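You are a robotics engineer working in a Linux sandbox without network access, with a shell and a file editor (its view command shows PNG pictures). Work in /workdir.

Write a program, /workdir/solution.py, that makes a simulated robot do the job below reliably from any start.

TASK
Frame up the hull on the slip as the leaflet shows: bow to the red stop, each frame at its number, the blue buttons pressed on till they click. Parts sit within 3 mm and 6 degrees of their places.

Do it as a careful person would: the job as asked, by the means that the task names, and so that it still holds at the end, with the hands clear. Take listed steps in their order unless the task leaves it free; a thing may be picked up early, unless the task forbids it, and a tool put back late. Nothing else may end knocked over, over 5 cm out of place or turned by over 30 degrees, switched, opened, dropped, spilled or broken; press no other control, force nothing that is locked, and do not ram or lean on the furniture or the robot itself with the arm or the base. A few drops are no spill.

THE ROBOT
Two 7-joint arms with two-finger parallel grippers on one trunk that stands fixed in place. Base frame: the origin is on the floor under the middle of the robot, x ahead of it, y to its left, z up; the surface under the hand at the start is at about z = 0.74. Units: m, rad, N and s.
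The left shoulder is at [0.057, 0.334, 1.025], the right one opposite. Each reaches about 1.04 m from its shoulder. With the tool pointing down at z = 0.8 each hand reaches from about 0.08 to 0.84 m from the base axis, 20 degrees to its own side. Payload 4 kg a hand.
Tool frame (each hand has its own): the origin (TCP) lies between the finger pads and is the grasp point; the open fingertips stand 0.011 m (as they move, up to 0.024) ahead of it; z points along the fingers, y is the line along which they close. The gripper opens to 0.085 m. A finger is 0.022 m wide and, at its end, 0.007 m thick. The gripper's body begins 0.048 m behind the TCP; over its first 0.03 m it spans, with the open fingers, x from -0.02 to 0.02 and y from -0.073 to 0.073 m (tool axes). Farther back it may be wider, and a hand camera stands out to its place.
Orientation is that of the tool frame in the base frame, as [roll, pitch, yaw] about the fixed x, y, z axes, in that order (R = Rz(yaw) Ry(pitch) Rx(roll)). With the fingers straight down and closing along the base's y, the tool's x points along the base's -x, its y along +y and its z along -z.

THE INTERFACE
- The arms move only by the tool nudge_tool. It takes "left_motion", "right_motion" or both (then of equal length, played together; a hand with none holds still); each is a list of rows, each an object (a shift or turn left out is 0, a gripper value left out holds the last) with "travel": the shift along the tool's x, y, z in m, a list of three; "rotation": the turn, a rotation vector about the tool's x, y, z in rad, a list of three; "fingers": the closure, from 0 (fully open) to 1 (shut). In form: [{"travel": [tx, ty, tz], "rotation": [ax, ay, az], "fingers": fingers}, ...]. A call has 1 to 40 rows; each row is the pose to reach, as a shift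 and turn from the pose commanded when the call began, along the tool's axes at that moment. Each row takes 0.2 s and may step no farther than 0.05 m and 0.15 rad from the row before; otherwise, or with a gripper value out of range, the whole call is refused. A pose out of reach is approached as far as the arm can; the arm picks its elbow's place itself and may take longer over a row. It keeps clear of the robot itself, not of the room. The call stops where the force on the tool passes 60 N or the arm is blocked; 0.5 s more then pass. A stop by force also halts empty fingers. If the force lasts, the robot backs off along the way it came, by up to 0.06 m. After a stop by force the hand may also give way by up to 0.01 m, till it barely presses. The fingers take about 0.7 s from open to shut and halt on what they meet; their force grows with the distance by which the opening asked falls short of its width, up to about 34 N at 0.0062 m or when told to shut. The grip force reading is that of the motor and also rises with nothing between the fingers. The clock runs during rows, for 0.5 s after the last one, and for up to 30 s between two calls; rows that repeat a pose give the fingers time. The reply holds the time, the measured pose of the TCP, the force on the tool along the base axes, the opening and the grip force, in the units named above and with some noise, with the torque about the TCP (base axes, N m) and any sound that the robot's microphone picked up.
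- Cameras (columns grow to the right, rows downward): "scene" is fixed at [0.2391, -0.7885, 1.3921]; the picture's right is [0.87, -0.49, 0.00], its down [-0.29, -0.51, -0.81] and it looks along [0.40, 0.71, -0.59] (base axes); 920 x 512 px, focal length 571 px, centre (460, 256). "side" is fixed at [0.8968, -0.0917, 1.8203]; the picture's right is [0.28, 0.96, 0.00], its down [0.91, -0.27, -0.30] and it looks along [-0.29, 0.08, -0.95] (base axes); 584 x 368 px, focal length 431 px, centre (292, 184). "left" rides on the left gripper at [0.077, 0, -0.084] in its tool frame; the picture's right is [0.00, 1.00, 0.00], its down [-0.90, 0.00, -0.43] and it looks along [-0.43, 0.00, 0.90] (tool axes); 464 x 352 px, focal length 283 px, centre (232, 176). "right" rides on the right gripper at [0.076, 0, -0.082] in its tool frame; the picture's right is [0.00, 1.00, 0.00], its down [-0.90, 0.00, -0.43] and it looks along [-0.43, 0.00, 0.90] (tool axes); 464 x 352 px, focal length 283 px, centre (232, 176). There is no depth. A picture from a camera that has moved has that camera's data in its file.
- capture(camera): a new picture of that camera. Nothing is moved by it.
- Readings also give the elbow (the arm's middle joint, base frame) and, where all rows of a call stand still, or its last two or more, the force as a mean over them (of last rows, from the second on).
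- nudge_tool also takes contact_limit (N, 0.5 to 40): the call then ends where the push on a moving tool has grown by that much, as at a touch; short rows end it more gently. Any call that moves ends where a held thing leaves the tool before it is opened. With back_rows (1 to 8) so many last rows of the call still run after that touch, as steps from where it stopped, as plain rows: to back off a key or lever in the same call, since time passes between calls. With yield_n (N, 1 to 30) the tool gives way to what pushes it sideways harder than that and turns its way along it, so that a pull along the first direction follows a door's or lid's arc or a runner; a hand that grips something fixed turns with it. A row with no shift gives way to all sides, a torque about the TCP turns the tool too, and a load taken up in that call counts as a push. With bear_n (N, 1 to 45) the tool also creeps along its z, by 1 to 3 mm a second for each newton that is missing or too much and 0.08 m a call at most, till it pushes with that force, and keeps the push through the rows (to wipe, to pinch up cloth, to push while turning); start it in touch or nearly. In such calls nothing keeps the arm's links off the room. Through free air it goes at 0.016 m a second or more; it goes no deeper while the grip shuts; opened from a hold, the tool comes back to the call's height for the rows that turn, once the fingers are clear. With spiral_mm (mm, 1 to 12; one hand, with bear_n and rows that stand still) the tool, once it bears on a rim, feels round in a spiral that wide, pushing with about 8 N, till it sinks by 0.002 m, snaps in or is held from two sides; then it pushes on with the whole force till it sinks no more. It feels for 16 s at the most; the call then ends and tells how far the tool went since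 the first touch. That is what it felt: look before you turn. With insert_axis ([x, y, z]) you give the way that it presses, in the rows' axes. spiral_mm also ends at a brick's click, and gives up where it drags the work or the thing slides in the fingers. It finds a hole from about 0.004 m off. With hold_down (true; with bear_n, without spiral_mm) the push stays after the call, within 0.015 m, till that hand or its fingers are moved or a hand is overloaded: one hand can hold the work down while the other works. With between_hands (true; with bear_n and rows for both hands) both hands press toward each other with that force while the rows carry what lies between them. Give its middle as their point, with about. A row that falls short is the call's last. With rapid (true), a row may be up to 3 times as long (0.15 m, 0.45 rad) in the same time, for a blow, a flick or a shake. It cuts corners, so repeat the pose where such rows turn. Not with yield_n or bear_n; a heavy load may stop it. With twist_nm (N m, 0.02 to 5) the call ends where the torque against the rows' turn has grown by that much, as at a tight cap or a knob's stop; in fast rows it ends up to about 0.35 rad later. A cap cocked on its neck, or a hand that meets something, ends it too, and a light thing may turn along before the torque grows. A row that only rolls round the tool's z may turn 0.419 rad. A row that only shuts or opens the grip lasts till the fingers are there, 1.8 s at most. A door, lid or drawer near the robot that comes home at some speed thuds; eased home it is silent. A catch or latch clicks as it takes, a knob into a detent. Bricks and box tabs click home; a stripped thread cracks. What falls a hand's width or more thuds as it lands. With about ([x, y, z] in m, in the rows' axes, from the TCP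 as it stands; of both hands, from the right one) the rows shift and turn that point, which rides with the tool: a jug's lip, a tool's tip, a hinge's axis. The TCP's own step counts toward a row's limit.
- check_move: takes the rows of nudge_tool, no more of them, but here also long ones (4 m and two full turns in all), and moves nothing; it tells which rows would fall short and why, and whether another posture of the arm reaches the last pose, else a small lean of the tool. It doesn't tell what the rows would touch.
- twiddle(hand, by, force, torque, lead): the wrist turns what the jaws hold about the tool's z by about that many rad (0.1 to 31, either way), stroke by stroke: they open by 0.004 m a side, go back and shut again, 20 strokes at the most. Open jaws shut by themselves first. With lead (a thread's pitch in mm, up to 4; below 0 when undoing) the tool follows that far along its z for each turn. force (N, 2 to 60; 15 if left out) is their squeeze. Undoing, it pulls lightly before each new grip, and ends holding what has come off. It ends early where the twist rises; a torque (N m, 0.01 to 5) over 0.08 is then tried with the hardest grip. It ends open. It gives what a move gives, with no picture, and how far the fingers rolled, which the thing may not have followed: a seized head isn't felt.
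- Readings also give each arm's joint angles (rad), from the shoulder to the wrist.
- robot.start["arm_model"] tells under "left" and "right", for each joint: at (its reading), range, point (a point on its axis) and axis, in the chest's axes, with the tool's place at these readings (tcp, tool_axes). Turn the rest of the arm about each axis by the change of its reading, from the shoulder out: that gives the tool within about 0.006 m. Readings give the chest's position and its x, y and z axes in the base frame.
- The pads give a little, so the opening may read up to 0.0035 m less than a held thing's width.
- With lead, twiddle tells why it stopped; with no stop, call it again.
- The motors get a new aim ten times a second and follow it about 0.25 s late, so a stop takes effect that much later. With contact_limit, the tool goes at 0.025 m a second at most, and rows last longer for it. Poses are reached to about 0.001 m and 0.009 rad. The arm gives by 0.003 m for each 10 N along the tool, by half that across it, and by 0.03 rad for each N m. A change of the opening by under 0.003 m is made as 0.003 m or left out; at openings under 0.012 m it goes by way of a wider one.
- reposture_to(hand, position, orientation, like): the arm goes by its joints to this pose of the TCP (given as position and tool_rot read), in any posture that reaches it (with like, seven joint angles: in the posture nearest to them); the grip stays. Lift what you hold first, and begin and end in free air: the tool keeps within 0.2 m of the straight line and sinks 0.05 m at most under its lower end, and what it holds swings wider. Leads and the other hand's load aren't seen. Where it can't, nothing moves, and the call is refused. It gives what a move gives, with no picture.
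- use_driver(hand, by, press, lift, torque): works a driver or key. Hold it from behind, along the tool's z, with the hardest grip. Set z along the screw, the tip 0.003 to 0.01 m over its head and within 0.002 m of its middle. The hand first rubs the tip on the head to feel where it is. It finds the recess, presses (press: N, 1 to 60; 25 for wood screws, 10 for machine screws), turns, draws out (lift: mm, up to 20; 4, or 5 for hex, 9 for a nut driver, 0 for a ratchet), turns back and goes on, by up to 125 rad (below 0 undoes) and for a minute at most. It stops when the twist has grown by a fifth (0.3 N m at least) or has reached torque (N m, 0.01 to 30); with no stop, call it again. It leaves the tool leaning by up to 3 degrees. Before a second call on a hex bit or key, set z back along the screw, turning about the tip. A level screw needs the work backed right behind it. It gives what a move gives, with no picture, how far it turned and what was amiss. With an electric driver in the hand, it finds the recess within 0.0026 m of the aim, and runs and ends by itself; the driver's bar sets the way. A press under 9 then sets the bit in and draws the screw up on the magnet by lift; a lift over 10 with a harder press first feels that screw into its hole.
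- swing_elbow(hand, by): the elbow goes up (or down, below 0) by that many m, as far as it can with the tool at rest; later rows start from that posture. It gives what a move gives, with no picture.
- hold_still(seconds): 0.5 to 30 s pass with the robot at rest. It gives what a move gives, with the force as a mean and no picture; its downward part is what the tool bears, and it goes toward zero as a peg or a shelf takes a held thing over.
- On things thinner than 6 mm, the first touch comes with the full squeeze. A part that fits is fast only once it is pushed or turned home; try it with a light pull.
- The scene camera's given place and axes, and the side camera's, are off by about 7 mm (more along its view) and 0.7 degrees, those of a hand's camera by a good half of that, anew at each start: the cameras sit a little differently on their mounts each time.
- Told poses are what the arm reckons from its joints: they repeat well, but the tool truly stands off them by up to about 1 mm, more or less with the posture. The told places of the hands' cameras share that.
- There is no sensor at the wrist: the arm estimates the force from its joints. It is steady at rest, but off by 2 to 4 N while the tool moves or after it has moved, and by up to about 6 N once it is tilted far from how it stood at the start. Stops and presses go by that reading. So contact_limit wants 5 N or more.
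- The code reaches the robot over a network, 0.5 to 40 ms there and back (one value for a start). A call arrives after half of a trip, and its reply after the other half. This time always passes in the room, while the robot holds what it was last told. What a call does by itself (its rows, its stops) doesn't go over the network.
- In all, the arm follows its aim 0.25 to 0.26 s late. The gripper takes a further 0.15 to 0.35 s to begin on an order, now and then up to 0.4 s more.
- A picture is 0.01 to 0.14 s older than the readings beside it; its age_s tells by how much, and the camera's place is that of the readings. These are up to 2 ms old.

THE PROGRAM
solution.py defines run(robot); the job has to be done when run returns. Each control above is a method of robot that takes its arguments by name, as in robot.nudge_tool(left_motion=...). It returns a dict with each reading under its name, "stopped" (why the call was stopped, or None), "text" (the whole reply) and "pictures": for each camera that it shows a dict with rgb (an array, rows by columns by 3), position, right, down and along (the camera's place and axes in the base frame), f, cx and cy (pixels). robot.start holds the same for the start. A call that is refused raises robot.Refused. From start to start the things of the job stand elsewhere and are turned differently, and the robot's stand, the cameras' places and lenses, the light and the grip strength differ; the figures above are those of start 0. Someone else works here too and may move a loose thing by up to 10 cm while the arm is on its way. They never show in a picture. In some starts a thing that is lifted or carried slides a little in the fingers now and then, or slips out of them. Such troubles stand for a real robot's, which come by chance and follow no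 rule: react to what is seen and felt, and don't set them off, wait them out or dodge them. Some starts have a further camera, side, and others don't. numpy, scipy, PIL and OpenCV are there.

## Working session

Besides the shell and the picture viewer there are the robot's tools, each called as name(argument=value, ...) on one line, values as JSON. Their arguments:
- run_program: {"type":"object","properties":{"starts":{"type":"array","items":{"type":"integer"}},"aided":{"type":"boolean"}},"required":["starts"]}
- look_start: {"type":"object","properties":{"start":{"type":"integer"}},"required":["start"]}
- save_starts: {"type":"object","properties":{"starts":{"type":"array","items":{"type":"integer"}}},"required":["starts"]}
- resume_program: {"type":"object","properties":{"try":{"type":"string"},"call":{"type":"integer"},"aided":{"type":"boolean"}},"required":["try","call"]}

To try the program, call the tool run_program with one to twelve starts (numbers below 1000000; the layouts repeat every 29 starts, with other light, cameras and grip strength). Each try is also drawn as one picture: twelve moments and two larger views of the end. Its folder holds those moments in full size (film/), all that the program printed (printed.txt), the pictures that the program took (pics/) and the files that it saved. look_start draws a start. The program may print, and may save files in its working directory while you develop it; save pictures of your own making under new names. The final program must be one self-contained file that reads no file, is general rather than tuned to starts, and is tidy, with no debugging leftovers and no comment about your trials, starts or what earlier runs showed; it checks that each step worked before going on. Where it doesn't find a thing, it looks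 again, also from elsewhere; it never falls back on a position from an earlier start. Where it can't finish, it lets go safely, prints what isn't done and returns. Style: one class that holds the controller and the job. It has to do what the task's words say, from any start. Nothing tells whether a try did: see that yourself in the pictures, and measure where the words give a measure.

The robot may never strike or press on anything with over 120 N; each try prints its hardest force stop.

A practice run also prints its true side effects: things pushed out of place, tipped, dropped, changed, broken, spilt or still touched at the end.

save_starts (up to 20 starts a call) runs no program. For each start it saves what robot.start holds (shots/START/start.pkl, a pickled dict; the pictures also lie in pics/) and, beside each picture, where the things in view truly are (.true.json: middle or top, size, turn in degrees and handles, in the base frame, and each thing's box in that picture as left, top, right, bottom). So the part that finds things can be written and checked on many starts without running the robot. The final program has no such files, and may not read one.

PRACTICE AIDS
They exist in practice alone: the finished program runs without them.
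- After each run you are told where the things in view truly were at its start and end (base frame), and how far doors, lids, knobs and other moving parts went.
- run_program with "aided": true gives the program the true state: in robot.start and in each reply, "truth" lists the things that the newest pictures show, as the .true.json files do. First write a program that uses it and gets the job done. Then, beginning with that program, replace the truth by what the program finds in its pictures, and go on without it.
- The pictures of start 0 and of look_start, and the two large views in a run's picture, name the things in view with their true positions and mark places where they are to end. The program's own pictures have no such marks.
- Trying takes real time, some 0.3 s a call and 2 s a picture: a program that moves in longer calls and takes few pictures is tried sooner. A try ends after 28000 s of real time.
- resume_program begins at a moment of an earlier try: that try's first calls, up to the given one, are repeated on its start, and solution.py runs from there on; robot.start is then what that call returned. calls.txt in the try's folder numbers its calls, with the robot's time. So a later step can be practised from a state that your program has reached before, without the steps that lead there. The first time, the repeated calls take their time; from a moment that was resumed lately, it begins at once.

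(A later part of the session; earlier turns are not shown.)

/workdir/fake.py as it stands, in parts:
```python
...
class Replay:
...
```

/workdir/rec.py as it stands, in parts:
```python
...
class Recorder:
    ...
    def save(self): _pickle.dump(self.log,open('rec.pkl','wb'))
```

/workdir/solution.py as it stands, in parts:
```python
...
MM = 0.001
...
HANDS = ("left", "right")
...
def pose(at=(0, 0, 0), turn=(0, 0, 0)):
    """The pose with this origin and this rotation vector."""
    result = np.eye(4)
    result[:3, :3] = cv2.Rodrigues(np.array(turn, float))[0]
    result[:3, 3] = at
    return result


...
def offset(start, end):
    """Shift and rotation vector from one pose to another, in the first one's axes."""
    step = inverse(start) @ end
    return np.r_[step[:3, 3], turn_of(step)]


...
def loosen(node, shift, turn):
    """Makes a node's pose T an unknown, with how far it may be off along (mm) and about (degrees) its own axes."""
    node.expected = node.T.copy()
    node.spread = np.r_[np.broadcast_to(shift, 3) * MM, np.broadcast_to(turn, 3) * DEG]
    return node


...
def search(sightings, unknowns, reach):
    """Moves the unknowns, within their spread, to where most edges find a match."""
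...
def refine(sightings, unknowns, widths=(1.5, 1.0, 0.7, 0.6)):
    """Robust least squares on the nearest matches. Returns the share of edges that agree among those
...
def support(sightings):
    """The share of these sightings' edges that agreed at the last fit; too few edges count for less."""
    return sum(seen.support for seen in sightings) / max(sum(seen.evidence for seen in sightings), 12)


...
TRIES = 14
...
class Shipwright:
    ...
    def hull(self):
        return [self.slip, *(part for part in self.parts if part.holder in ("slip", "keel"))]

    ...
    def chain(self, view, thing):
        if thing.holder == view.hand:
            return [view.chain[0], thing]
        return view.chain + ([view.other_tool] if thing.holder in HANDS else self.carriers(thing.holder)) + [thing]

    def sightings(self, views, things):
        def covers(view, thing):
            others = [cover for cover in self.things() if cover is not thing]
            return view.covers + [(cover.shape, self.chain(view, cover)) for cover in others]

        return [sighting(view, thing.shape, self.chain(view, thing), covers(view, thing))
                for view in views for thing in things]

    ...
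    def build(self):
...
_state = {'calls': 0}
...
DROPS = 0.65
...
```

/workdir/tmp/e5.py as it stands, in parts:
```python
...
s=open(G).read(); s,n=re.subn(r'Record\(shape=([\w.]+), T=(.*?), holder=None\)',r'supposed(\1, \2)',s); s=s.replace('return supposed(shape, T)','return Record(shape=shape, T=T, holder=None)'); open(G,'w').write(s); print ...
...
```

```bash
cd /workdir; sed -n '1,/===== frame 4/p' runs/023_start717/printed.txt | awk '/===== frame 1/{go=1} go' | cut -c1-170 | head -120
```

```text
[141] ===== frame 1 left cost 0.4 382.8
[152] close look frame 1 0.66 (0.66 0.63) [  0.6   0.4  -0.6   7.   -5.3 -10. ]
[152] identify 1:0.66 2:-0.24 3:-0.27 4:-0.29 5:-0.28 6:-0.24 7:0.31 8:0.34
[155] close look frame 1 0.65 (0.65 0.62) [ 0.1  0.2  0.3  5.3 -1.3  1.1]
[158] pinched 0.004 [-0.5, 1.6, -0.9] [ 0.4 -0.3 -0.7 -4.8 -3.1  1.3]
[161] DROP frame 1 0.64 0.34 [0.564 0.323 0.908] None
fit_in frame 1: dropped on purpose
[178] tumbled [ 0.68  0.68  0.58  0.41  0.1   0.   -0.04 -0.29 -0.31 -0.31 -0.34 -0.36]
[178]   found frame 1 0.68 [0.539 0.376 0.777] [-0.55 -0.    0.83]
[178] ===== frame 1 left cost 1.1 443.5
[187] close look frame 1 0.66 (0.66 0.60) [ 0.1 -0.2 -0.1 -0.2  0.8 -1.9]
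[187] identify 1:0.66 2:-0.07 3:-0.05 4:0.01 5:-0.01 6:-0.05 7:0.16 8:0.39
[190] close look frame 1 0.66 (0.66 0.60) [-0.2  0.1  0.2  1.9  3.8  2.2]
[193] pinched 0.004 [0.5, -0.9, -0.3] [ 0.3  0.5  0.2  0.8 -1.5  0.4]
[200] in hand frame 1 0.49 0.60 [-0.1  0.  -0.8 -0.5 -6.1 -1.1] 1
[200] observe hull 0.67 slip [ 0.5 -0.6 -0.3  0.5] keel [ 0.5 -0.6 -7.4]
[200] room frame 1 [0, 0, 0]
[204] aimed [ 0.5  0.1 54.6] [ 4.2  4.6 -5.6]
[205] lowered [ 0.4 -0.2 -0.7] [0.0, 1.6, 4.8]
[210] in hand frame 1 0.67 0.67 [  0.2  -0.3   0.3 -11.   -9.4  -0.9] 1
[210] observe hull 0.68 slip [-0.2  0.5  0.3  2.3] keel [ 0.4 -0.6 -4.3]
[210] seated frame 1 0.67 0.4 mm 0.5 deg
[211] ===== frame 2 left cost 0.4 535.4
[222] close look frame 2 0.69 (0.69 0.67) [ 0.5  0.1 -0.7  3.3  3.9 -1.6]
[222] identify 2:0.69 3:0.44 4:0.05 5:0.11 6:0.57 7:0.45 8:0.34
[225] close look frame 2 0.69 (0.69 0.63) [ 0.1  0.3  0.2  6.3  0.  -0.6]
[228] pinched 0.004 [-0.8, 1.7, 0.0] [ 0.5 -0.3 -0.1  1.6  1.5 -0.5]
[231] DROP frame 2 0.67 0.73 [0.635 0.203 0.908] None
fit_in frame 2: dropped on purpose
[251] tumbled [0.63 0.63 0.63 0.63 0.61 0.61 0.61 0.61 0.34 0.3  0.25 0.23]
[251]   found frame 2 0.63 [0.73  0.25  0.773] [-0.01 -0.01 -1.  ]
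[251] takes 12 [0. 0. 0. 0. 0.]
[251] ===== frame 2 left cost 1.6 605.0
[260] close look frame 2 0.67 (0.67 0.66) [  0.6   0.1   0.1   4.4 -24.7  -1.6]
[260] identify 2:0.67 3:0.49 4:0.45 5:0.46 6:0.60 7:0.43 8:0.36
[263] close look frame 2 0.66 (0.66 0.63) [ 0.1 -0.1 -0.1 -2.7 -6.   0.2]
[267] pinched 0.004 [-1.0, 2.2, 1.0] [ 0.5 -0.2 -0.3  6.3  5.3 -4.5]
[272] in hand frame 2 0.69 [ 0.   0.  -0.5  0.3  3.7  3. ] 1
[277] in hand frame 2 0.52 0.63 [ -0.1  -0.1   0.5 -10.6   6.5  -3. ] 1
[280] pinched 0.004 [-2.1, -1.0, 0.2] [ 0.  -0.1  0.1 -0.4  0.5  0.4]
[291] in hand frame 2 0.63 0.65 [ 0.6  0.2  0.9  4.8 -4.1  1.8] 1
[291] observe hull 0.60 slip [ 0.4 -0.4  0.2 -0.9] keel [ 0.4 -0.6 -6.8]
[291] room frame 2 [0, 0, 0]
[296] aimed [ 0.1  0.4 53.6] [ 4.4 -0.1  0.4]
[297] lowered [-0.1  0.1  0.1] [-3.1, 0.1, 2.0]
[302] in hand frame 2 0.51 0.70 [-0.4  0.  -0.2  0.2  5.4  0.5] 1
[302] observe hull 0.59 slip [ 0.3 -0.   0.3  0.3] keel [ 0.5 -0.6 -6.5]
[302] seated frame 2 0.70 0.3 mm 0.6 deg
[303] ===== frame 3 left cost 0.4 733.9
[314] close look frame 3 0.69 (0.69 0.69) [ 0.4  0.   0.4 -1.3 -1.2 -3.5]
[314] identify 3:0.69 4:0.23 5:0.49 6:0.50 7:0.47 8:0.35
[317] close look frame 3 0.70 (0.70 0.68) [ 0.3  0.1 -0.6 -1.6 -5.3 -1.9]
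[319] pinched 0.004 [0.3, 3.0, 0.5] [-0.1 -0.5 -0.3 -3.3  3.6  4.8]
[322] DROP frame 3 0.72 0.99 [0.654 0.118 0.907] None
fit_in frame 3: dropped on purpose
[342] tumbled [0.77 0.77 0.26 0.24 0.22 0.22 0.22 0.21 0.21 0.21 0.2  0.19]
[342]   found frame 3 0.77 [0.576 0.15  0.765] [-0.3  -0.94  0.17]
[342] takes 72 [0. 0. 0. 0. 0.]
[342] ===== frame 3 right cost 1.6 806.6
[354] close look frame 3 0.71 (0.71 0.70) [-0.7 -0.  -0.  -8.9 -1.8 -4.5]
[354] identify 3:0.71 4:0.45 5:0.63 6:0.53 7:0.45 8:0.37
[357] close look frame 3 0.68 (0.68 0.60) [ -0.3  -0.4  -0.1 -11.5   2.1   7. ]
[359] nudge_tool stopped in row 12 (right hand): the force on the tool changed by as much as was asked; the commanded pose now lies on the row's line, as far along as the
fit_in frame 3: the fingers met something beside it
[362] takes 87 [0. 0. 0. 0. 0.]
[362] ===== frame 3 right cost 1.8 874.3
[373] close look frame 3 0.66 (0.66 0.63) [-0.9 -0.6 -0.1  2.   6.1 -7.9]
[373] identify 3:0.66 4:0.49 5:0.63 6:0.58 7:0.47 8:0.38
[376] close look frame 3 0.62 (0.62 0.53) [-0.   0.2  0.1 -5.9 -0.6 -1.3]
[380] pinched 0.0499 [-1.9, 0.7, 0.7] [ 0.1 -0.7 -0.7 -1.5 -4.   2.1]
[383] split 3
[386] in hand frame 3 0.68 [  0.6  -0.2   0.1 -15.6  -4.2   1.3] 1
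[391] in hand frame 3 0.60 0.68 [  0.   -0.1   0.  -12.4   1.4   4.9] 1
[394] pinched 0.004 [-2.2, -1.4, 1.3] [ 0.5 -0.7 -0.5 -2.5  2.7 -2.2]
[403] in hand frame 3 0.70 0.57 [ 0.4  0.1  0.3  0.9 -6.4 -0.4] 1
[403] observe hull 0.56 slip [-0.5  0.5 -0.2 -1.3] keel [  0.4  -0.6 -10. ]
[403] room frame 3 [0, 0, 0]
[407] aimed [ 0.3 -0.3 54.2] [ 1.3  1.8 -0.9]
[408] lowered [0.6 0.4 0.1] [-1.7, 2.8, 4.1]
[413] in hand frame 3 0.68 0.58 [ 0.   0.   0.1  1.8 -8.2 -1.8] 1
[413] observe hull 0.53 slip [-0.2  0.1  0.1  1.1] keel [ 0.3 -0.6 -9.1]
[413] seated frame 3 0.68 0.7 mm 0.6 deg
[414] ===== frame 4 left cost 0.4 982.5
```

```bash
cd /workdir && awk '/===== frame 4/{go=1} go' runs/023_start717/printed.txt | grep -E "DROP|seated|fit_in|found|observe|GAVE|lowered|stopped" | cut -c1-150 | head -90
```

```text
[435] DROP frame 4 0.98 0.72 [0.638 0.108 0.904] None
fit_in frame 4: dropped on purpose
[455]   found frame 4 0.78 [0.637 0.105 0.828] [-0.01 -0.72  0.7 ]
[476] observe hull 0.58 slip [ 0.3 -0.5 -0.1  0.2] keel [  0.4  -0.6 -20.9]
[480] lowered [ 0.  -0.1 -0. ] [-0.8, 1.6, 1.3]
[486] observe hull 0.57 slip [ 0.1 -0.  -0.  -1.1] keel [ 0.5 -0.6 -6.8]
[486] seated frame 4 0.59 0.4 mm 0.6 deg
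[508] DROP frame 5 0.05 0.47 [0.627 0.328 0.898] None
fit_in frame 5: dropped on purpose
[525]   found frame 5 0.73 [0.627 0.329 0.773] [-0. -0.  1.]
[547] observe hull 0.59 slip [-0.6 -0.1  0.  -0.3] keel [ 0.6 -0.6 -6.1]
[550] lowered [ 0.2  0.3 -0. ] [-1.0, 0.7, 3.4]
[555] observe hull 0.54 slip [-0.1  0.4 -0.1  0. ] keel [ 0.5 -0.6 -4.9]
[555] seated frame 5 0.68 0.3 mm 0.8 deg
[575] DROP frame 6 0.03 0.92 [0.503 0.371 0.948] None
fit_in frame 6: dropped on purpose
[592]   found frame 6 0.68 [0.505 0.372 0.773] [-0. -0.  1.]
[614] observe hull 0.59 slip [ 0.  -0.2  0.   1. ] keel [ 0.4 -0.6 -6.2]
[617] lowered [0.5 0.1 0.1] [-1.2, 3.0, 4.0]
[622] observe hull 0.56 slip [-0.3 -0.  -0.   0.8] keel [ 0.4 -0.6 -6.5]
[622] seated frame 6 0.63 0.6 mm 0.7 deg
[644] DROP frame 7 0.15 0.15 [0.626 0.415 0.86 ] None
fit_in frame 7: dropped on purpose
[665]   found frame 7 0.71 [0.625 0.415 0.773] [-0. -0.  1.]
[687] observe hull 0.61 slip [ 0.6 -0.1  0.2 -0.9] keel [ 0.3 -0.6 -5.7]
[692] lowered [ 0.3 -0.   0.5] [-0.8, 2.4, 5.0]
[697] observe hull 0.59 slip [-0.1  0.3 -0.3 -1.3] keel [ 0.4 -0.6 -5.8]
[697] seated frame 7 0.58 0.3 mm 0.4 deg
[718] DROP frame 8 0.57 0.88 [ 0.628 -0.017  0.908] None
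fit_in frame 8: dropped on purpose
[758]   found aft deck 0.80 [ 0.523 -0.252  0.766] [ -0.2   0.3 -90. ]
[758]   found fore deck 0.77 [ 0.672 -0.333  0.761] [   5.1    5.8 -107.5]
[758]   found port stringer 0.62 [0.421 0.213 0.755] [ 0.7  0.8 84.3]
[758]   found starboard stringer 0.61 [0.489 0.071 0.756] [ 0.5  1.3 90.2]
[758]   found frame 8 0.72 [ 0.442 -0.023  0.757] [ 39.9 106.2 103.5]
[758]   found aft button 2.7 [ 0.404 -0.254  0.752]
[758]   found fore button 2.5 [ 0.414 -0.372  0.752]
[797] observe hull 0.60 slip [-0.1  0.  -0.3  1. ] keel [ 0.5 -0.6 -1.2]
[802] nudge_tool stopped in row 19 (right hand): the force on the tool changed by as much as was asked; the commanded pose now lies on the row's line,
[802] lowered [ 0.3  0.3 23.7] [-1.7, -0.6, 3.6]
[804] observe hull 0.59 slip [-0.4 -0.4  0.3  1.3] keel [  0.4  -0.6 -62.6]
[807] observe hull 0.60 slip [ 0.4  0.5 -0.6 -2.3] keel [ 0.6 -0.6 -3.6]
[811] nudge_tool stopped in row 19 (right hand): the force on the tool changed by as much as was asked; the commanded pose now lies on the row's line,
[811] lowered [ 0.8 -0.4 23.9] [-0.2, 1.5, 1.2]
[813] observe hull 0.59 slip [-0.3 -0.3  0.7  1.7] keel [  0.6  -0.6 -63.2]
[816] observe hull 0.59 slip [ 0.2  0.2  0.  -0.6] keel [  0.7  -0.6 -57.7]
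[819] nudge_tool stopped in row 20 (right hand): the force on the tool changed by as much as was asked; the commanded pose now lies on the row's line,
[819] lowered [ 0.2  0.9 24.7] [0.2, -0.8, -0.9]
[821] observe hull 0.61 slip [-0.4 -0.2 -0.1  0.1] keel [  0.7  -0.6 -66.9]
[824] observe hull 0.59 slip [ 0.3  0.5 -0.5 -1.8] keel [ 0.8 -0.6 -1.8]
[830] lowered [ 0.4  0.1 -0.7] [0.4, -1.3, 0.7]
[835] observe hull 0.57 slip [-0.4 -0.2  0.4 -1. ] keel [ 0.4 -0.6 -1.9]
[835] seated frame 8 0.65 0.9 mm 0.2 deg
[859] DROP port stringer 0.85 0.63 [0.658 0.084 0.884] None
fit_in port stringer: dropped on purpose
[879]   found port stringer 0.68 [0.671 0.084 0.83 ] [ 0.    0.99 -0.12]
[917] observe hull 0.57 slip [0.2 0.1 0.1 2.3] keel [  0.1  -0.6 -72.9]
[924] nudge_tool stopped in row 11 (left hand): the force on the tool changed by as much as was asked; the commanded pose now lies on the row's line, 
[924] lowered [ 0.5 -0.   4.8] [0.2, 1.4, 2.9]
[926] observe hull 0.57 slip [ 0.3 -0.3  0.4  0.7] keel [  0.   -0.6 -75. ]
[929] observe hull 0.57 slip [ 0.   0.2 -0.4 -3. ] keel [-0.1 -0.6 -8.4]
[934] lowered [1.9 0.1 2.8] [-0.1, 3.4, 8.3]
[936] observe hull 0.54 slip [ 0.2 -0.   0.1  5.3] keel [ -0.1  -0.6 -40.8]
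[939] observe hull 0.51 slip [-0.2  0.2  0.   0. ] keel [-0.  -0.6 -8.8]
[944] nudge_tool stopped in row 4 (left hand): the force on the tool changed by as much as was asked; the commanded pose now lies on the row's line, a
[945] nudge_tool stopped in row 4 (left hand): the force on the tool changed by as much as was asked; the commanded pose now lies on the row's line, a
fit_in port stringer: it does not go in
[965]   found port stringer 0.64 [0.559 0.343 0.76 ] [0.06 0.97 0.21]
[1006] observe hull 0.56 slip [ 0.6 -0.3  0.2 -1.8] keel [-0.2 -0.6 -5.5]
[1011] nudge_tool stopped in row 12 (right hand): the force on the tool changed by as much as was asked; the commanded pose now lies on the row's line
[1011] lowered [3.4 0.1 5.4] [-0.1, 0.4, 3.3]
[1013] observe hull 0.56 slip [ 0.1 -0.5  0.2  0.9] keel [ -0.3  -0.6 -70.9]
[1016] observe hull 0.54 slip [ 0.2  0.3 -0.1  0.8] keel [-0.4 -0.6 -7.2]
[1021] lowered [2.3 0.1 4. ] [1.6, 0.5, 5.6]
[1023] observe hull 0.56 slip [-0.2 -0.1 -0.1 -0.9] keel [ -0.4  -0.6 -49.1]
[1026] observe hull 0.55 slip [ 0.1  0.3  0.1 -0.2] keel [-0.3 -0.6 -6.2]
[1030] lowered [2.2 0.5 4.2] [2.2, 1.3, 7.0]
[1032] observe hull 0.56 slip [-0.3 -0.1 -0.1 -1.1] keel [ -0.4  -0.6 -47.1]
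[1035] observe hull 0.55 slip [ 0.2 -0.1  0.1  0.1] keel [-0.3 -0.6 -6.5]
[1039] lowered [ 2.5 -0.2  4.7] [1.8, 0.7, 6.0]
[1041] observe hull 0.54 slip [-0.2  0.1  0.2  5.7] keel [ -0.3  -0.6 -55.6]
[1044] observe hull 0.55 slip [-0.  -0.  -0.3 -5.3] keel [-0.3 -0.6 -6.3]
[1047] nudge_tool stopped in row 12 (right hand): the force on the tool changed by as much as was asked; the commanded pose now lies on the row's line
[1047] lowered [2.4 0.  4.8] [1.4, -1.5, 2.0]
[1049] observe hull 0.57 slip [ 0.2 -0.5  0.4  0.5] keel [ -0.3  -0.6 -72.9]
[1052] observe hull 0.56 slip [-0.   0.5  0.   1.3] keel [-0.3 -0.6 -6.8]
[1056] nudge_tool stopped in row 11 (right hand): the force on the tool changed by as much as was asked; the commanded pose now lies on the row's line
[1056] lowered [1.4 0.2 6. ] [0.4, -1.0, 2.6]
[1058] observe hull 0.54 slip [-0.1 -0.2 -0.2 -1.2] keel [ -0.4  -0.6 -18.4]
fit_in port stringer: it does not go in
```

```bash
cd /workdir && ls runs/023_start717 | grep -E "fit_0(8[3-9]|9[0-4])"; python -c "
from PIL import Image
fs=['fit_0917_observe','fit_0926_observe','fit_0936_observe','fit_0939_observe']
ims=[Image.open('runs/023_start717/'+f+'.jpg').crop((480,0,960,400)) for f in fs]
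o=Image.new('RGB',(1440,1200))
for k,i in enumerate(ims): o.paste(i.resize((720,600),Image.LANCZOS),((k%2)*720,(k//2)*600))
o.save('tmp/a.png')"; sed -n '/^\[879\]/,/^\[965\]/p' runs/023_start717/printed.txt | cut -c1-140
```

```text
fit_0835_observe.jpg
fit_0847_close.jpg
fit_0850_close.jpg
fit_0879_seek.jpg
fit_0887_close.jpg
fit_0890_close.jpg
fit_0898_observe.jpg
fit_0903_observe.jpg
fit_0917_observe.jpg
fit_0926_observe.jpg
fit_0929_observe.jpg
fit_0936_observe.jpg
fit_0939_observe.jpg
[879] tumbled [0.68 0.56 0.5  0.33 0.33 0.27 0.27 0.25 0.24 0.24 0.24 0.22]
[879]   found port stringer 0.68 [0.671 0.084 0.83 ] [ 0.    0.99 -0.12]
[879] takes 808 [0. 0. 0. 0. 0.]
[879] ===== port stringer right cost 1.7 2054.8
[887] close look port stringer 0.64 (0.64 0.61) [  0.6  -0.2   0.4 -11.8  -0.4   2. ]
[890] close look port stringer 0.63 (0.63 0.58) [ 0.2 -0.1  0.  -6.5  0.7  0.1]
[894] pinched 0.0161 [-1.5, 1.0, 0.2] [ 0.4 -0.1  0.2 -0.6  2.8  2.4]
[898] in hand port stringer 0.70 [ 21.1   2.2  -0.5 -62.7   3.4  14.7] 2
[903] in hand port stringer 0.70 0.29 [-1.5 -0.4  0.1  8.3  1.2  0.5] 2
[908] pinched 0.004 [-0.1, -1.1, 2.4] [-0.1 -3.2  0.2 -0.9 -0.2  8.8]
[917] in hand port stringer 0.47 0.58 [  1.5  -0.1   1.1  -3.1 -13.5  -0.1] 2
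[917] observe hull 0.57 slip [0.2 0.1 0.1 2.3] keel [  0.1  -0.6 -72.9]
[917] room port stringer [0, 0, 0]
[923] aimed [ 0.3  0.5 20. ] [ 4.3 -1.4  1.8]
[924] nudge_tool stopped in row 11 (left hand): the force on the tool changed by as much as was asked; the commanded pose now lies on the ro
[924] lowered [ 0.5 -0.   4.8] [0.2, 1.4, 2.9]
[926] in hand port stringer 0.54 0.58 [ -1.7  -0.1   1.5 -13.6  57.8  -0.8] 2
[926] observe hull 0.57 slip [ 0.3 -0.3  0.4  0.7] keel [  0.   -0.6 -75. ]
[929] in hand port stringer 0.50 0.50 [-5.3 -0.1  0.2 -6.6 -5.8 -0.2] 2
[929] observe hull 0.57 slip [ 0.   0.2 -0.4 -3. ] keel [-0.1 -0.6 -8.4]
[929] room port stringer [0, 0, 0]
[933] aimed [ 0.5 -0.2 20.4] [0.1 0.5 4. ]
[934] lowered [1.9 0.1 2.8] [-0.1, 3.4, 8.3]
[936] in hand port stringer 0.50 0.58 [-0.9 -0.2  2.4 -1.  64.5  1.3] 2
[936] observe hull 0.54 slip [ 0.2 -0.   0.1  5.3] keel [ -0.1  -0.6 -40.8]
[939] in hand port stringer 0.49 0.68 [-15.   -1.4  -0.5 -88.5   3.1   2.1] 2
[939] observe hull 0.51 slip [-0.2  0.2  0.   0. ] keel [-0.  -0.6 -8.8]
[939] room port stringer [1, 1, 1]
[944] nudge_tool stopped in row 4 (left hand): the force on the tool changed by as much as was asked; the commanded pose now lies on the row
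[945] nudge_tool stopped in row 4 (left hand): the force on the tool changed by as much as was asked; the commanded pose now lies on the row
fit_in port stringer: it does not go in
[965] tumbled [0.64 0.4  0.34 0.3  0.26 0.24 0.24 0.23 0.21 0.21 0.14 0.13]
```

View /workdir/tmp/a.png

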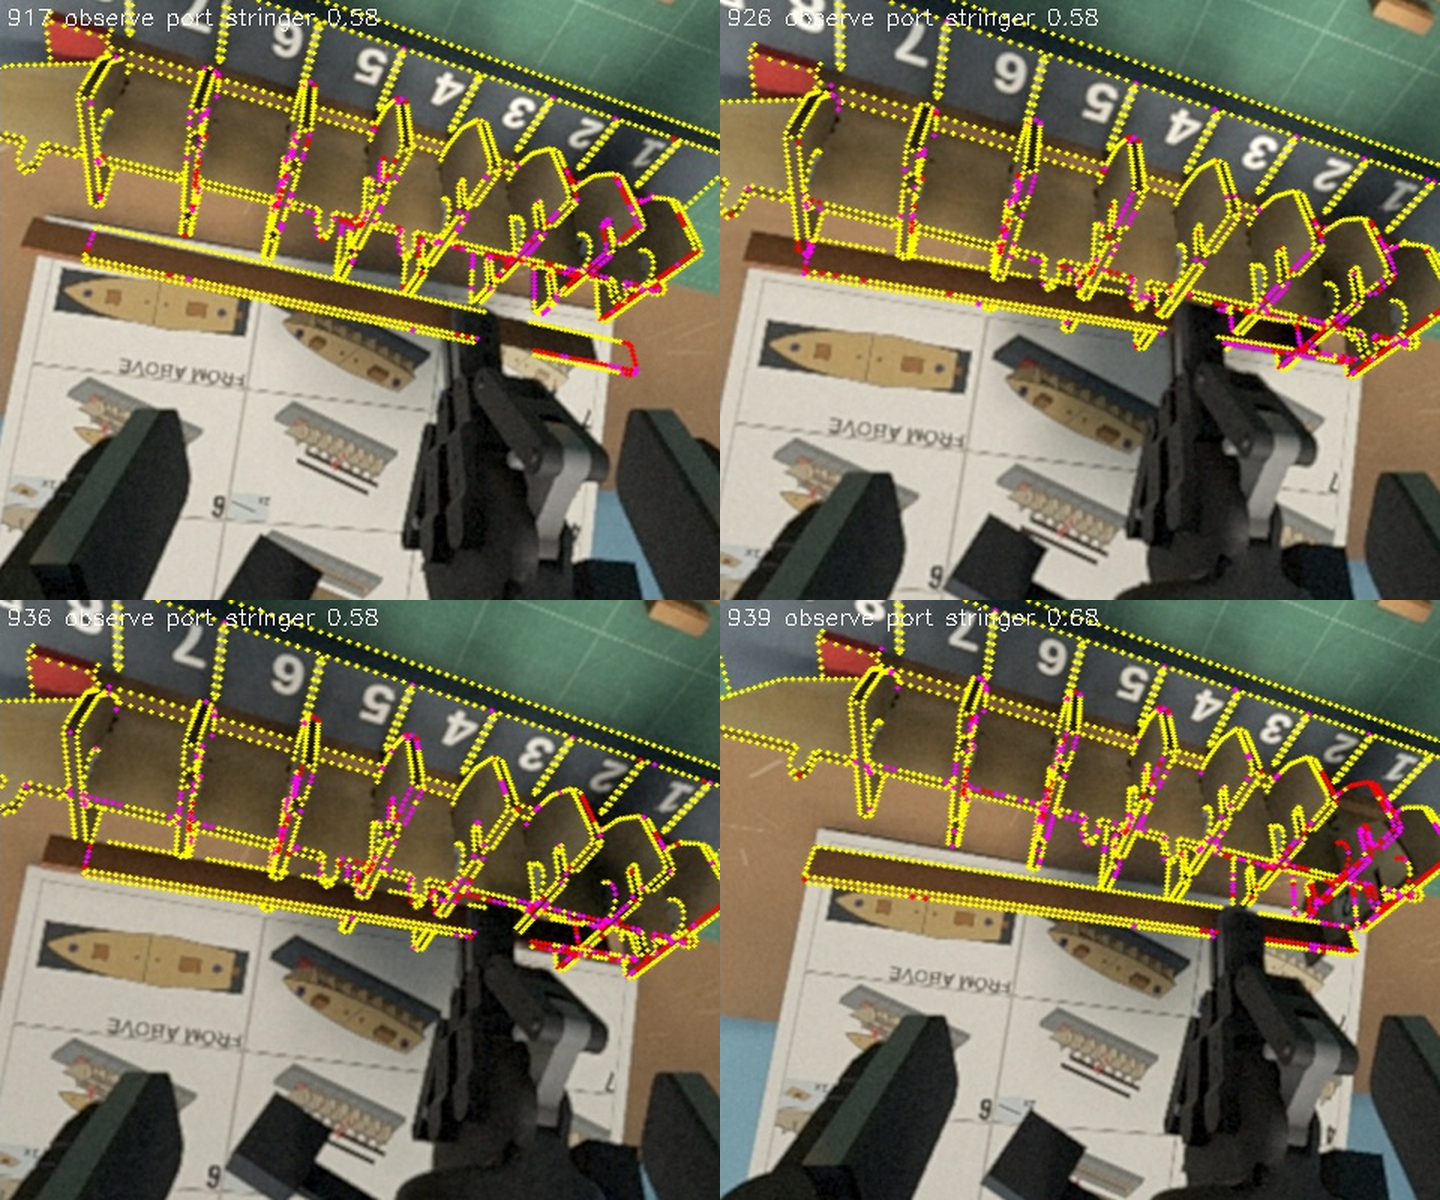

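```bash
cd /workdir && cat > t34.py <<'EOF'
"""replays a run with its own solution.py; prints the lengthwise scans of stringers and the weakest seated part per observation"""
import sys,os,pickle
run_,stop=sys.argv[1],int(sys.argv[2])
src=open(f'/workdir/runs/{run_}/solution.py').read()
exec(src,globals())
from fake import Replay,Done
def show(*a): pass
def note(*a): pass
def snapshot(*a): pass
def scan(s,part,views,tag):
    keep=part.T; seen=s.sightings(views,[part]); rows=[]
    for shift in range(-40,41,8):
        part.T=keep@pose(shift*MM*X)
        search(seen,[loosen(part,(3,0.3,0.7),0.3)],8); e=refine(seen,[part])
        rows.append((offset(keep,part.T)[0]*1e3,support(seen),e))
    part.T=keep
    rows=np.array(rows); k=rows[5]; o=rows[np.abs(rows[:,0]-k[0])>3]; b=o[np.argmax(o[:,1]+0.3*o[:,2])]
    print(run_,_state['calls'],tag,part.name[:4],part.holder,len(views),'here %.1f %.2f %.2f'%tuple(k),'| other %.1f %.2f %.2f'%tuple(b),'| margin %.2f'%(k[1]+.3*k[2]-b[1]-.3*b[2]),flush=True)
r=Replay('/workdir/runs/'+run_,stop); s=(Clumsy if DROPS else Shipwright)(r); r.owner=s; r.state=_state
if DROPS: TRIES=9
fa,fh=s.find_again,s.find_in_hand
def find_again(part,views):
    fa(part,views)
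    if part.kind=='stringer': scan(s,part,views,'close')
def find_in_hand(part,views,hull,*a):
    r=fh(part,views,hull,*a)
    things=[t for t in s.hull()[1:] if t is not part]
    if hull and things:
        sh=[(support([o for o in hull if o.chain[-1] is t]),sum(o.evidence for o in hull if o.chain[-1] is t),t.name) for t in things]
        w=min((x for x in sh if x[1]>25),default=None)
        if w and w[0]<0.3: print(run_,_state['calls'],'weak %.2f %.0f %s'%w,'while',part.name,flush=True)
    if part.kind=='stringer' and part.holder in HANDS: scan(s,part,views,'hand')
    return r
s.find_again,s.find_in_hand=find_again,find_in_hand
try: s.build()
except Done: print('done',_state['calls'])
EOF
export OMP_NUM_THREADS=1
(python t34.py 023_start717 1100 > tmp/s1.txt 2>&1 &) ; (for r in 023_start699 023_start721; do python t34.py $r 2000; done > tmp/s2.txt 2>&1 &); sleep 500; grep -v "on purpose" tmp/s1.txt tmp/s2.txt -h | cut -c1-130
```

```text
fit_in frame 3: the fingers met something beside it
023_start717 413 weak 0.28 292 frame 2 while frame 3
023_start717 476 weak 0.17 164 frame 2 while frame 4
023_start717 547 weak 0.24 181 frame 2 while frame 5
023_start717 847 close port None 3 here -0.1 0.76 0.74 | other -18.0 0.70 0.30 | margin 0.18
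023_start717 850 close port None 3 here 0.0 0.72 0.71 | other -18.1 0.69 0.26 | margin 0.16
023_start717 887 close port None 2 here 0.0 0.64 0.61 | other -21.1 0.58 0.17 | margin 0.19
023_start717 890 close port None 3 here 0.0 0.63 0.58 | other -20.3 0.57 0.18 | margin 0.18
023_start717 898 hand port right 1 here 0.8 0.70 0.61 | other 5.8 0.70 0.61 | margin 0.00
023_start717 903 hand port right 2 here 0.0 0.50 0.27 | other -7.1 0.56 0.32 | margin -0.08
023_start717 917 hand port left 2 here 0.0 0.57 0.27 | other -21.9 0.66 0.62 | margin -0.19
023_start717 926 hand port left 2 here 3.4 0.60 0.24 | other -20.8 0.67 0.62 | margin -0.19
023_start717 929 hand port left 2 here -0.1 0.56 0.28 | other -15.3 0.66 0.58 | margin -0.19
023_start717 936 hand port left 2 here -6.5 0.59 0.35 | other -14.9 0.64 0.62 | margin -0.13
023_start717 939 weak 0.07 194 frame 2 while port stringer
023_start717 939 hand port left 2 here 0.0 0.59 0.49 | other -17.9 0.53 0.23 | margin 0.14
023_start699 617 close port None 3 here -0.0 0.78 0.67 | other 42.4 0.70 0.28 | margin 0.20
023_start699 620 close port None 3 here -0.0 0.76 0.56 | other 21.9 0.71 0.35 | margin 0.12
023_start699 630 hand port left 2 here -0.0 0.69 0.65 | other 15.3 0.63 0.58 | margin 0.08
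023_start699 650 close star None 3 here 0.0 0.81 0.80 | other -34.7 0.75 0.35 | margin 0.19
023_start699 653 close star None 3 here -0.0 0.78 0.75 | other -29.2 0.74 0.27 | margin 0.18
023_start699 663 hand star left 2 here -0.0 0.69 0.59 | other 21.7 0.62 0.34 | margin 0.15
The hull is framed up.
```

```bash
cd /workdir && for s in 699 715 719 721; do echo "#### $s"; grep -E "DROP|fit_in|push|blocker|GAVE|room .*1\]|in hand .*stringer.* 2$|not |lowered \[.* [2-9][0-9]?\.[0-9]\] \[" runs/023_start$s/printed.txt | grep -v "on purpose" | cut -c1-110; done
```

```text
#### 699
[96] DROP frame 1 0.14 0.29 [0.353 0.364 0.876] None
[171] DROP frame 2 0.22 0.93 [0.478 0.32  0.951] thud
[278] DROP frame 4 0.50 0.17 [0.48  0.318 0.908] thud
[295] push frame 4 left [0.156 0.    0.   ] [0.473 0.376 0.773]
[300] pushed [ 0.156 -0.     0.001] [0.2, -0.7, -1.6]
[370] DROP frame 5 0.12 0.04 [0.477 0.278 0.848] None
[481] DROP frame 7 0.85 0.74 [ 0.487 -0.059  0.905] None
[553] DROP frame 8 0.24 0.31 [0.353 0.406 0.879] None
[734] DROP fore deck 0.21 0.20 [ 0.544 -0.336  0.86 ] None
[819] DROP aft button 0.86 0.38 [0.489 0.151 0.886] None
[913] DROP fore button 0.19 0.79 [ 0.289 -0.33   0.916] thud
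#### 715
[137] DROP frame 2 0.00 0.71 [0.627 0.322 0.925] None
[154] push frame 2 left [0.076 0.    0.   ] [0.622 0.34  0.77 ]
[159] pushed [ 0.076  0.    -0.   ] [-2.6, 1.0, 0.6]
[244] DROP frame 3 0.42 0.68 [0.613 0.125 0.907] thud
[337] DROP frame 4 0.95 0.40 [0.635 0.056 0.891] None
[357] push frame 4 right [0.    0.226 0.   ] [ 0.6   -0.006  0.771]
[363] pushed [0.    0.226 0.001] [-0.6, -1.8, 2.5]
[384] push frame 4 right [0.    0.086 0.   ] [0.575 0.144 0.762]
[389] pushed [-0.001  0.086 -0.   ] [-0.3, -0.4, -2.3]
[478] DROP frame 5 0.58 0.63 [0.635 0.081 0.908] None
fit_in frame 5: it is not where it was
[537] push frame 5 left [-0.017  0.064  0.   ] [0.561 0.133 0.751]
[542] pushed [-0.017  0.064  0.001] [-0.4, -0.4, 3.5]
[639] DROP frame 6 0.97 0.13 [ 0.643 -0.023  0.88 ] None
[770] DROP frame 8 0.69 0.32 [0.554 0.216 0.908] thud
[891] DROP starboard stringer 0.22 0.60 [ 0.431 -0.017  0.895] thud
[936] in hand starboard stringer 0.62 0.68 [ -0.2   4.7   0.1 -63.    1.2 -20.8] 2
[948] in hand starboard stringer 0.70 0.53 [-1.3  0.   0.9  1.7 -2.5  1.8] 2
[978] DROP aft deck 0.10 0.01 [ 0.467 -0.239  0.834] None
[1043] DROP fore deck 0.78 0.54 [ 0.658 -0.155  0.905] None
[1132] lowered [1.2 1.7 6.9] [-0.6, 1.2, 6.7]
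#### 719
[63] DROP keel 0.69 0.10 [0.57  0.06  0.921] thud
[132] DROP frame 1 0.21 0.84 [0.504 0.414 0.939] None
[203] DROP frame 2 0.37 0.39 [0.633 0.266 0.908] thud
[220] push frame 2 left [ 0.102 -0.027  0.   ] [0.625 0.312 0.773]
[225] pushed [ 0.102 -0.027  0.001] [-0.1, -1.5, 0.7]
[312] DROP frame 3 0.12 0.86 [0.504 0.328 0.943] thud
[380] DROP frame 4 0.02 0.22 [0.627 0.457 0.869] None
[456] DROP frame 5 0.01 0.36 [0.628 0.329 0.885] None
[542] DROP frame 6 0.06 0.06 [0.505 0.371 0.85 ] None
[641] DROP frame 7 0.95 0.35 [ 0.634 -0.01   0.889] None
[730] DROP frame 8 0.00 0.43 [0.503 0.458 0.893] None
[907] DROP fore deck 0.36 0.82 [ 0.643 -0.037  0.901] None
[927] push fore deck right [-0.    -0.086  0.   ] [ 0.733 -0.127  0.751]
[932] pushed [ 0.    -0.086  0.   ] [-0.3, 2.5, 0.0]
[1091] lowered [1.2 0.8 2.5] [2.6, 0.4, 7.0]
#### 721
[129] DROP frame 2 0.24 0.67 [0.578 0.42  0.92 ] None
[200] DROP frame 3 0.21 0.59 [0.453 0.378 0.911] None
[270] DROP frame 4 0.09 0.54 [0.576 0.507 0.904] None
[342] DROP frame 5 0.00 0.10 [0.577 0.377 0.855] None
[402] lowered [ 1.  -0.1 22.8] [-0.5, -0.6, -0.5]
[469] DROP frame 7 0.29 0.40 [0.577 0.465 0.89 ] None
[611] DROP starboard stringer 0.25 0.02 [0.382 0.162 0.828] None
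[806] DROP aft button 0.71 0.22 [ 0.436 -0.048  0.891] thud
[917] lowered [ 1.1 -0.2  2.1] [0.0, -1.3, 5.2]
```

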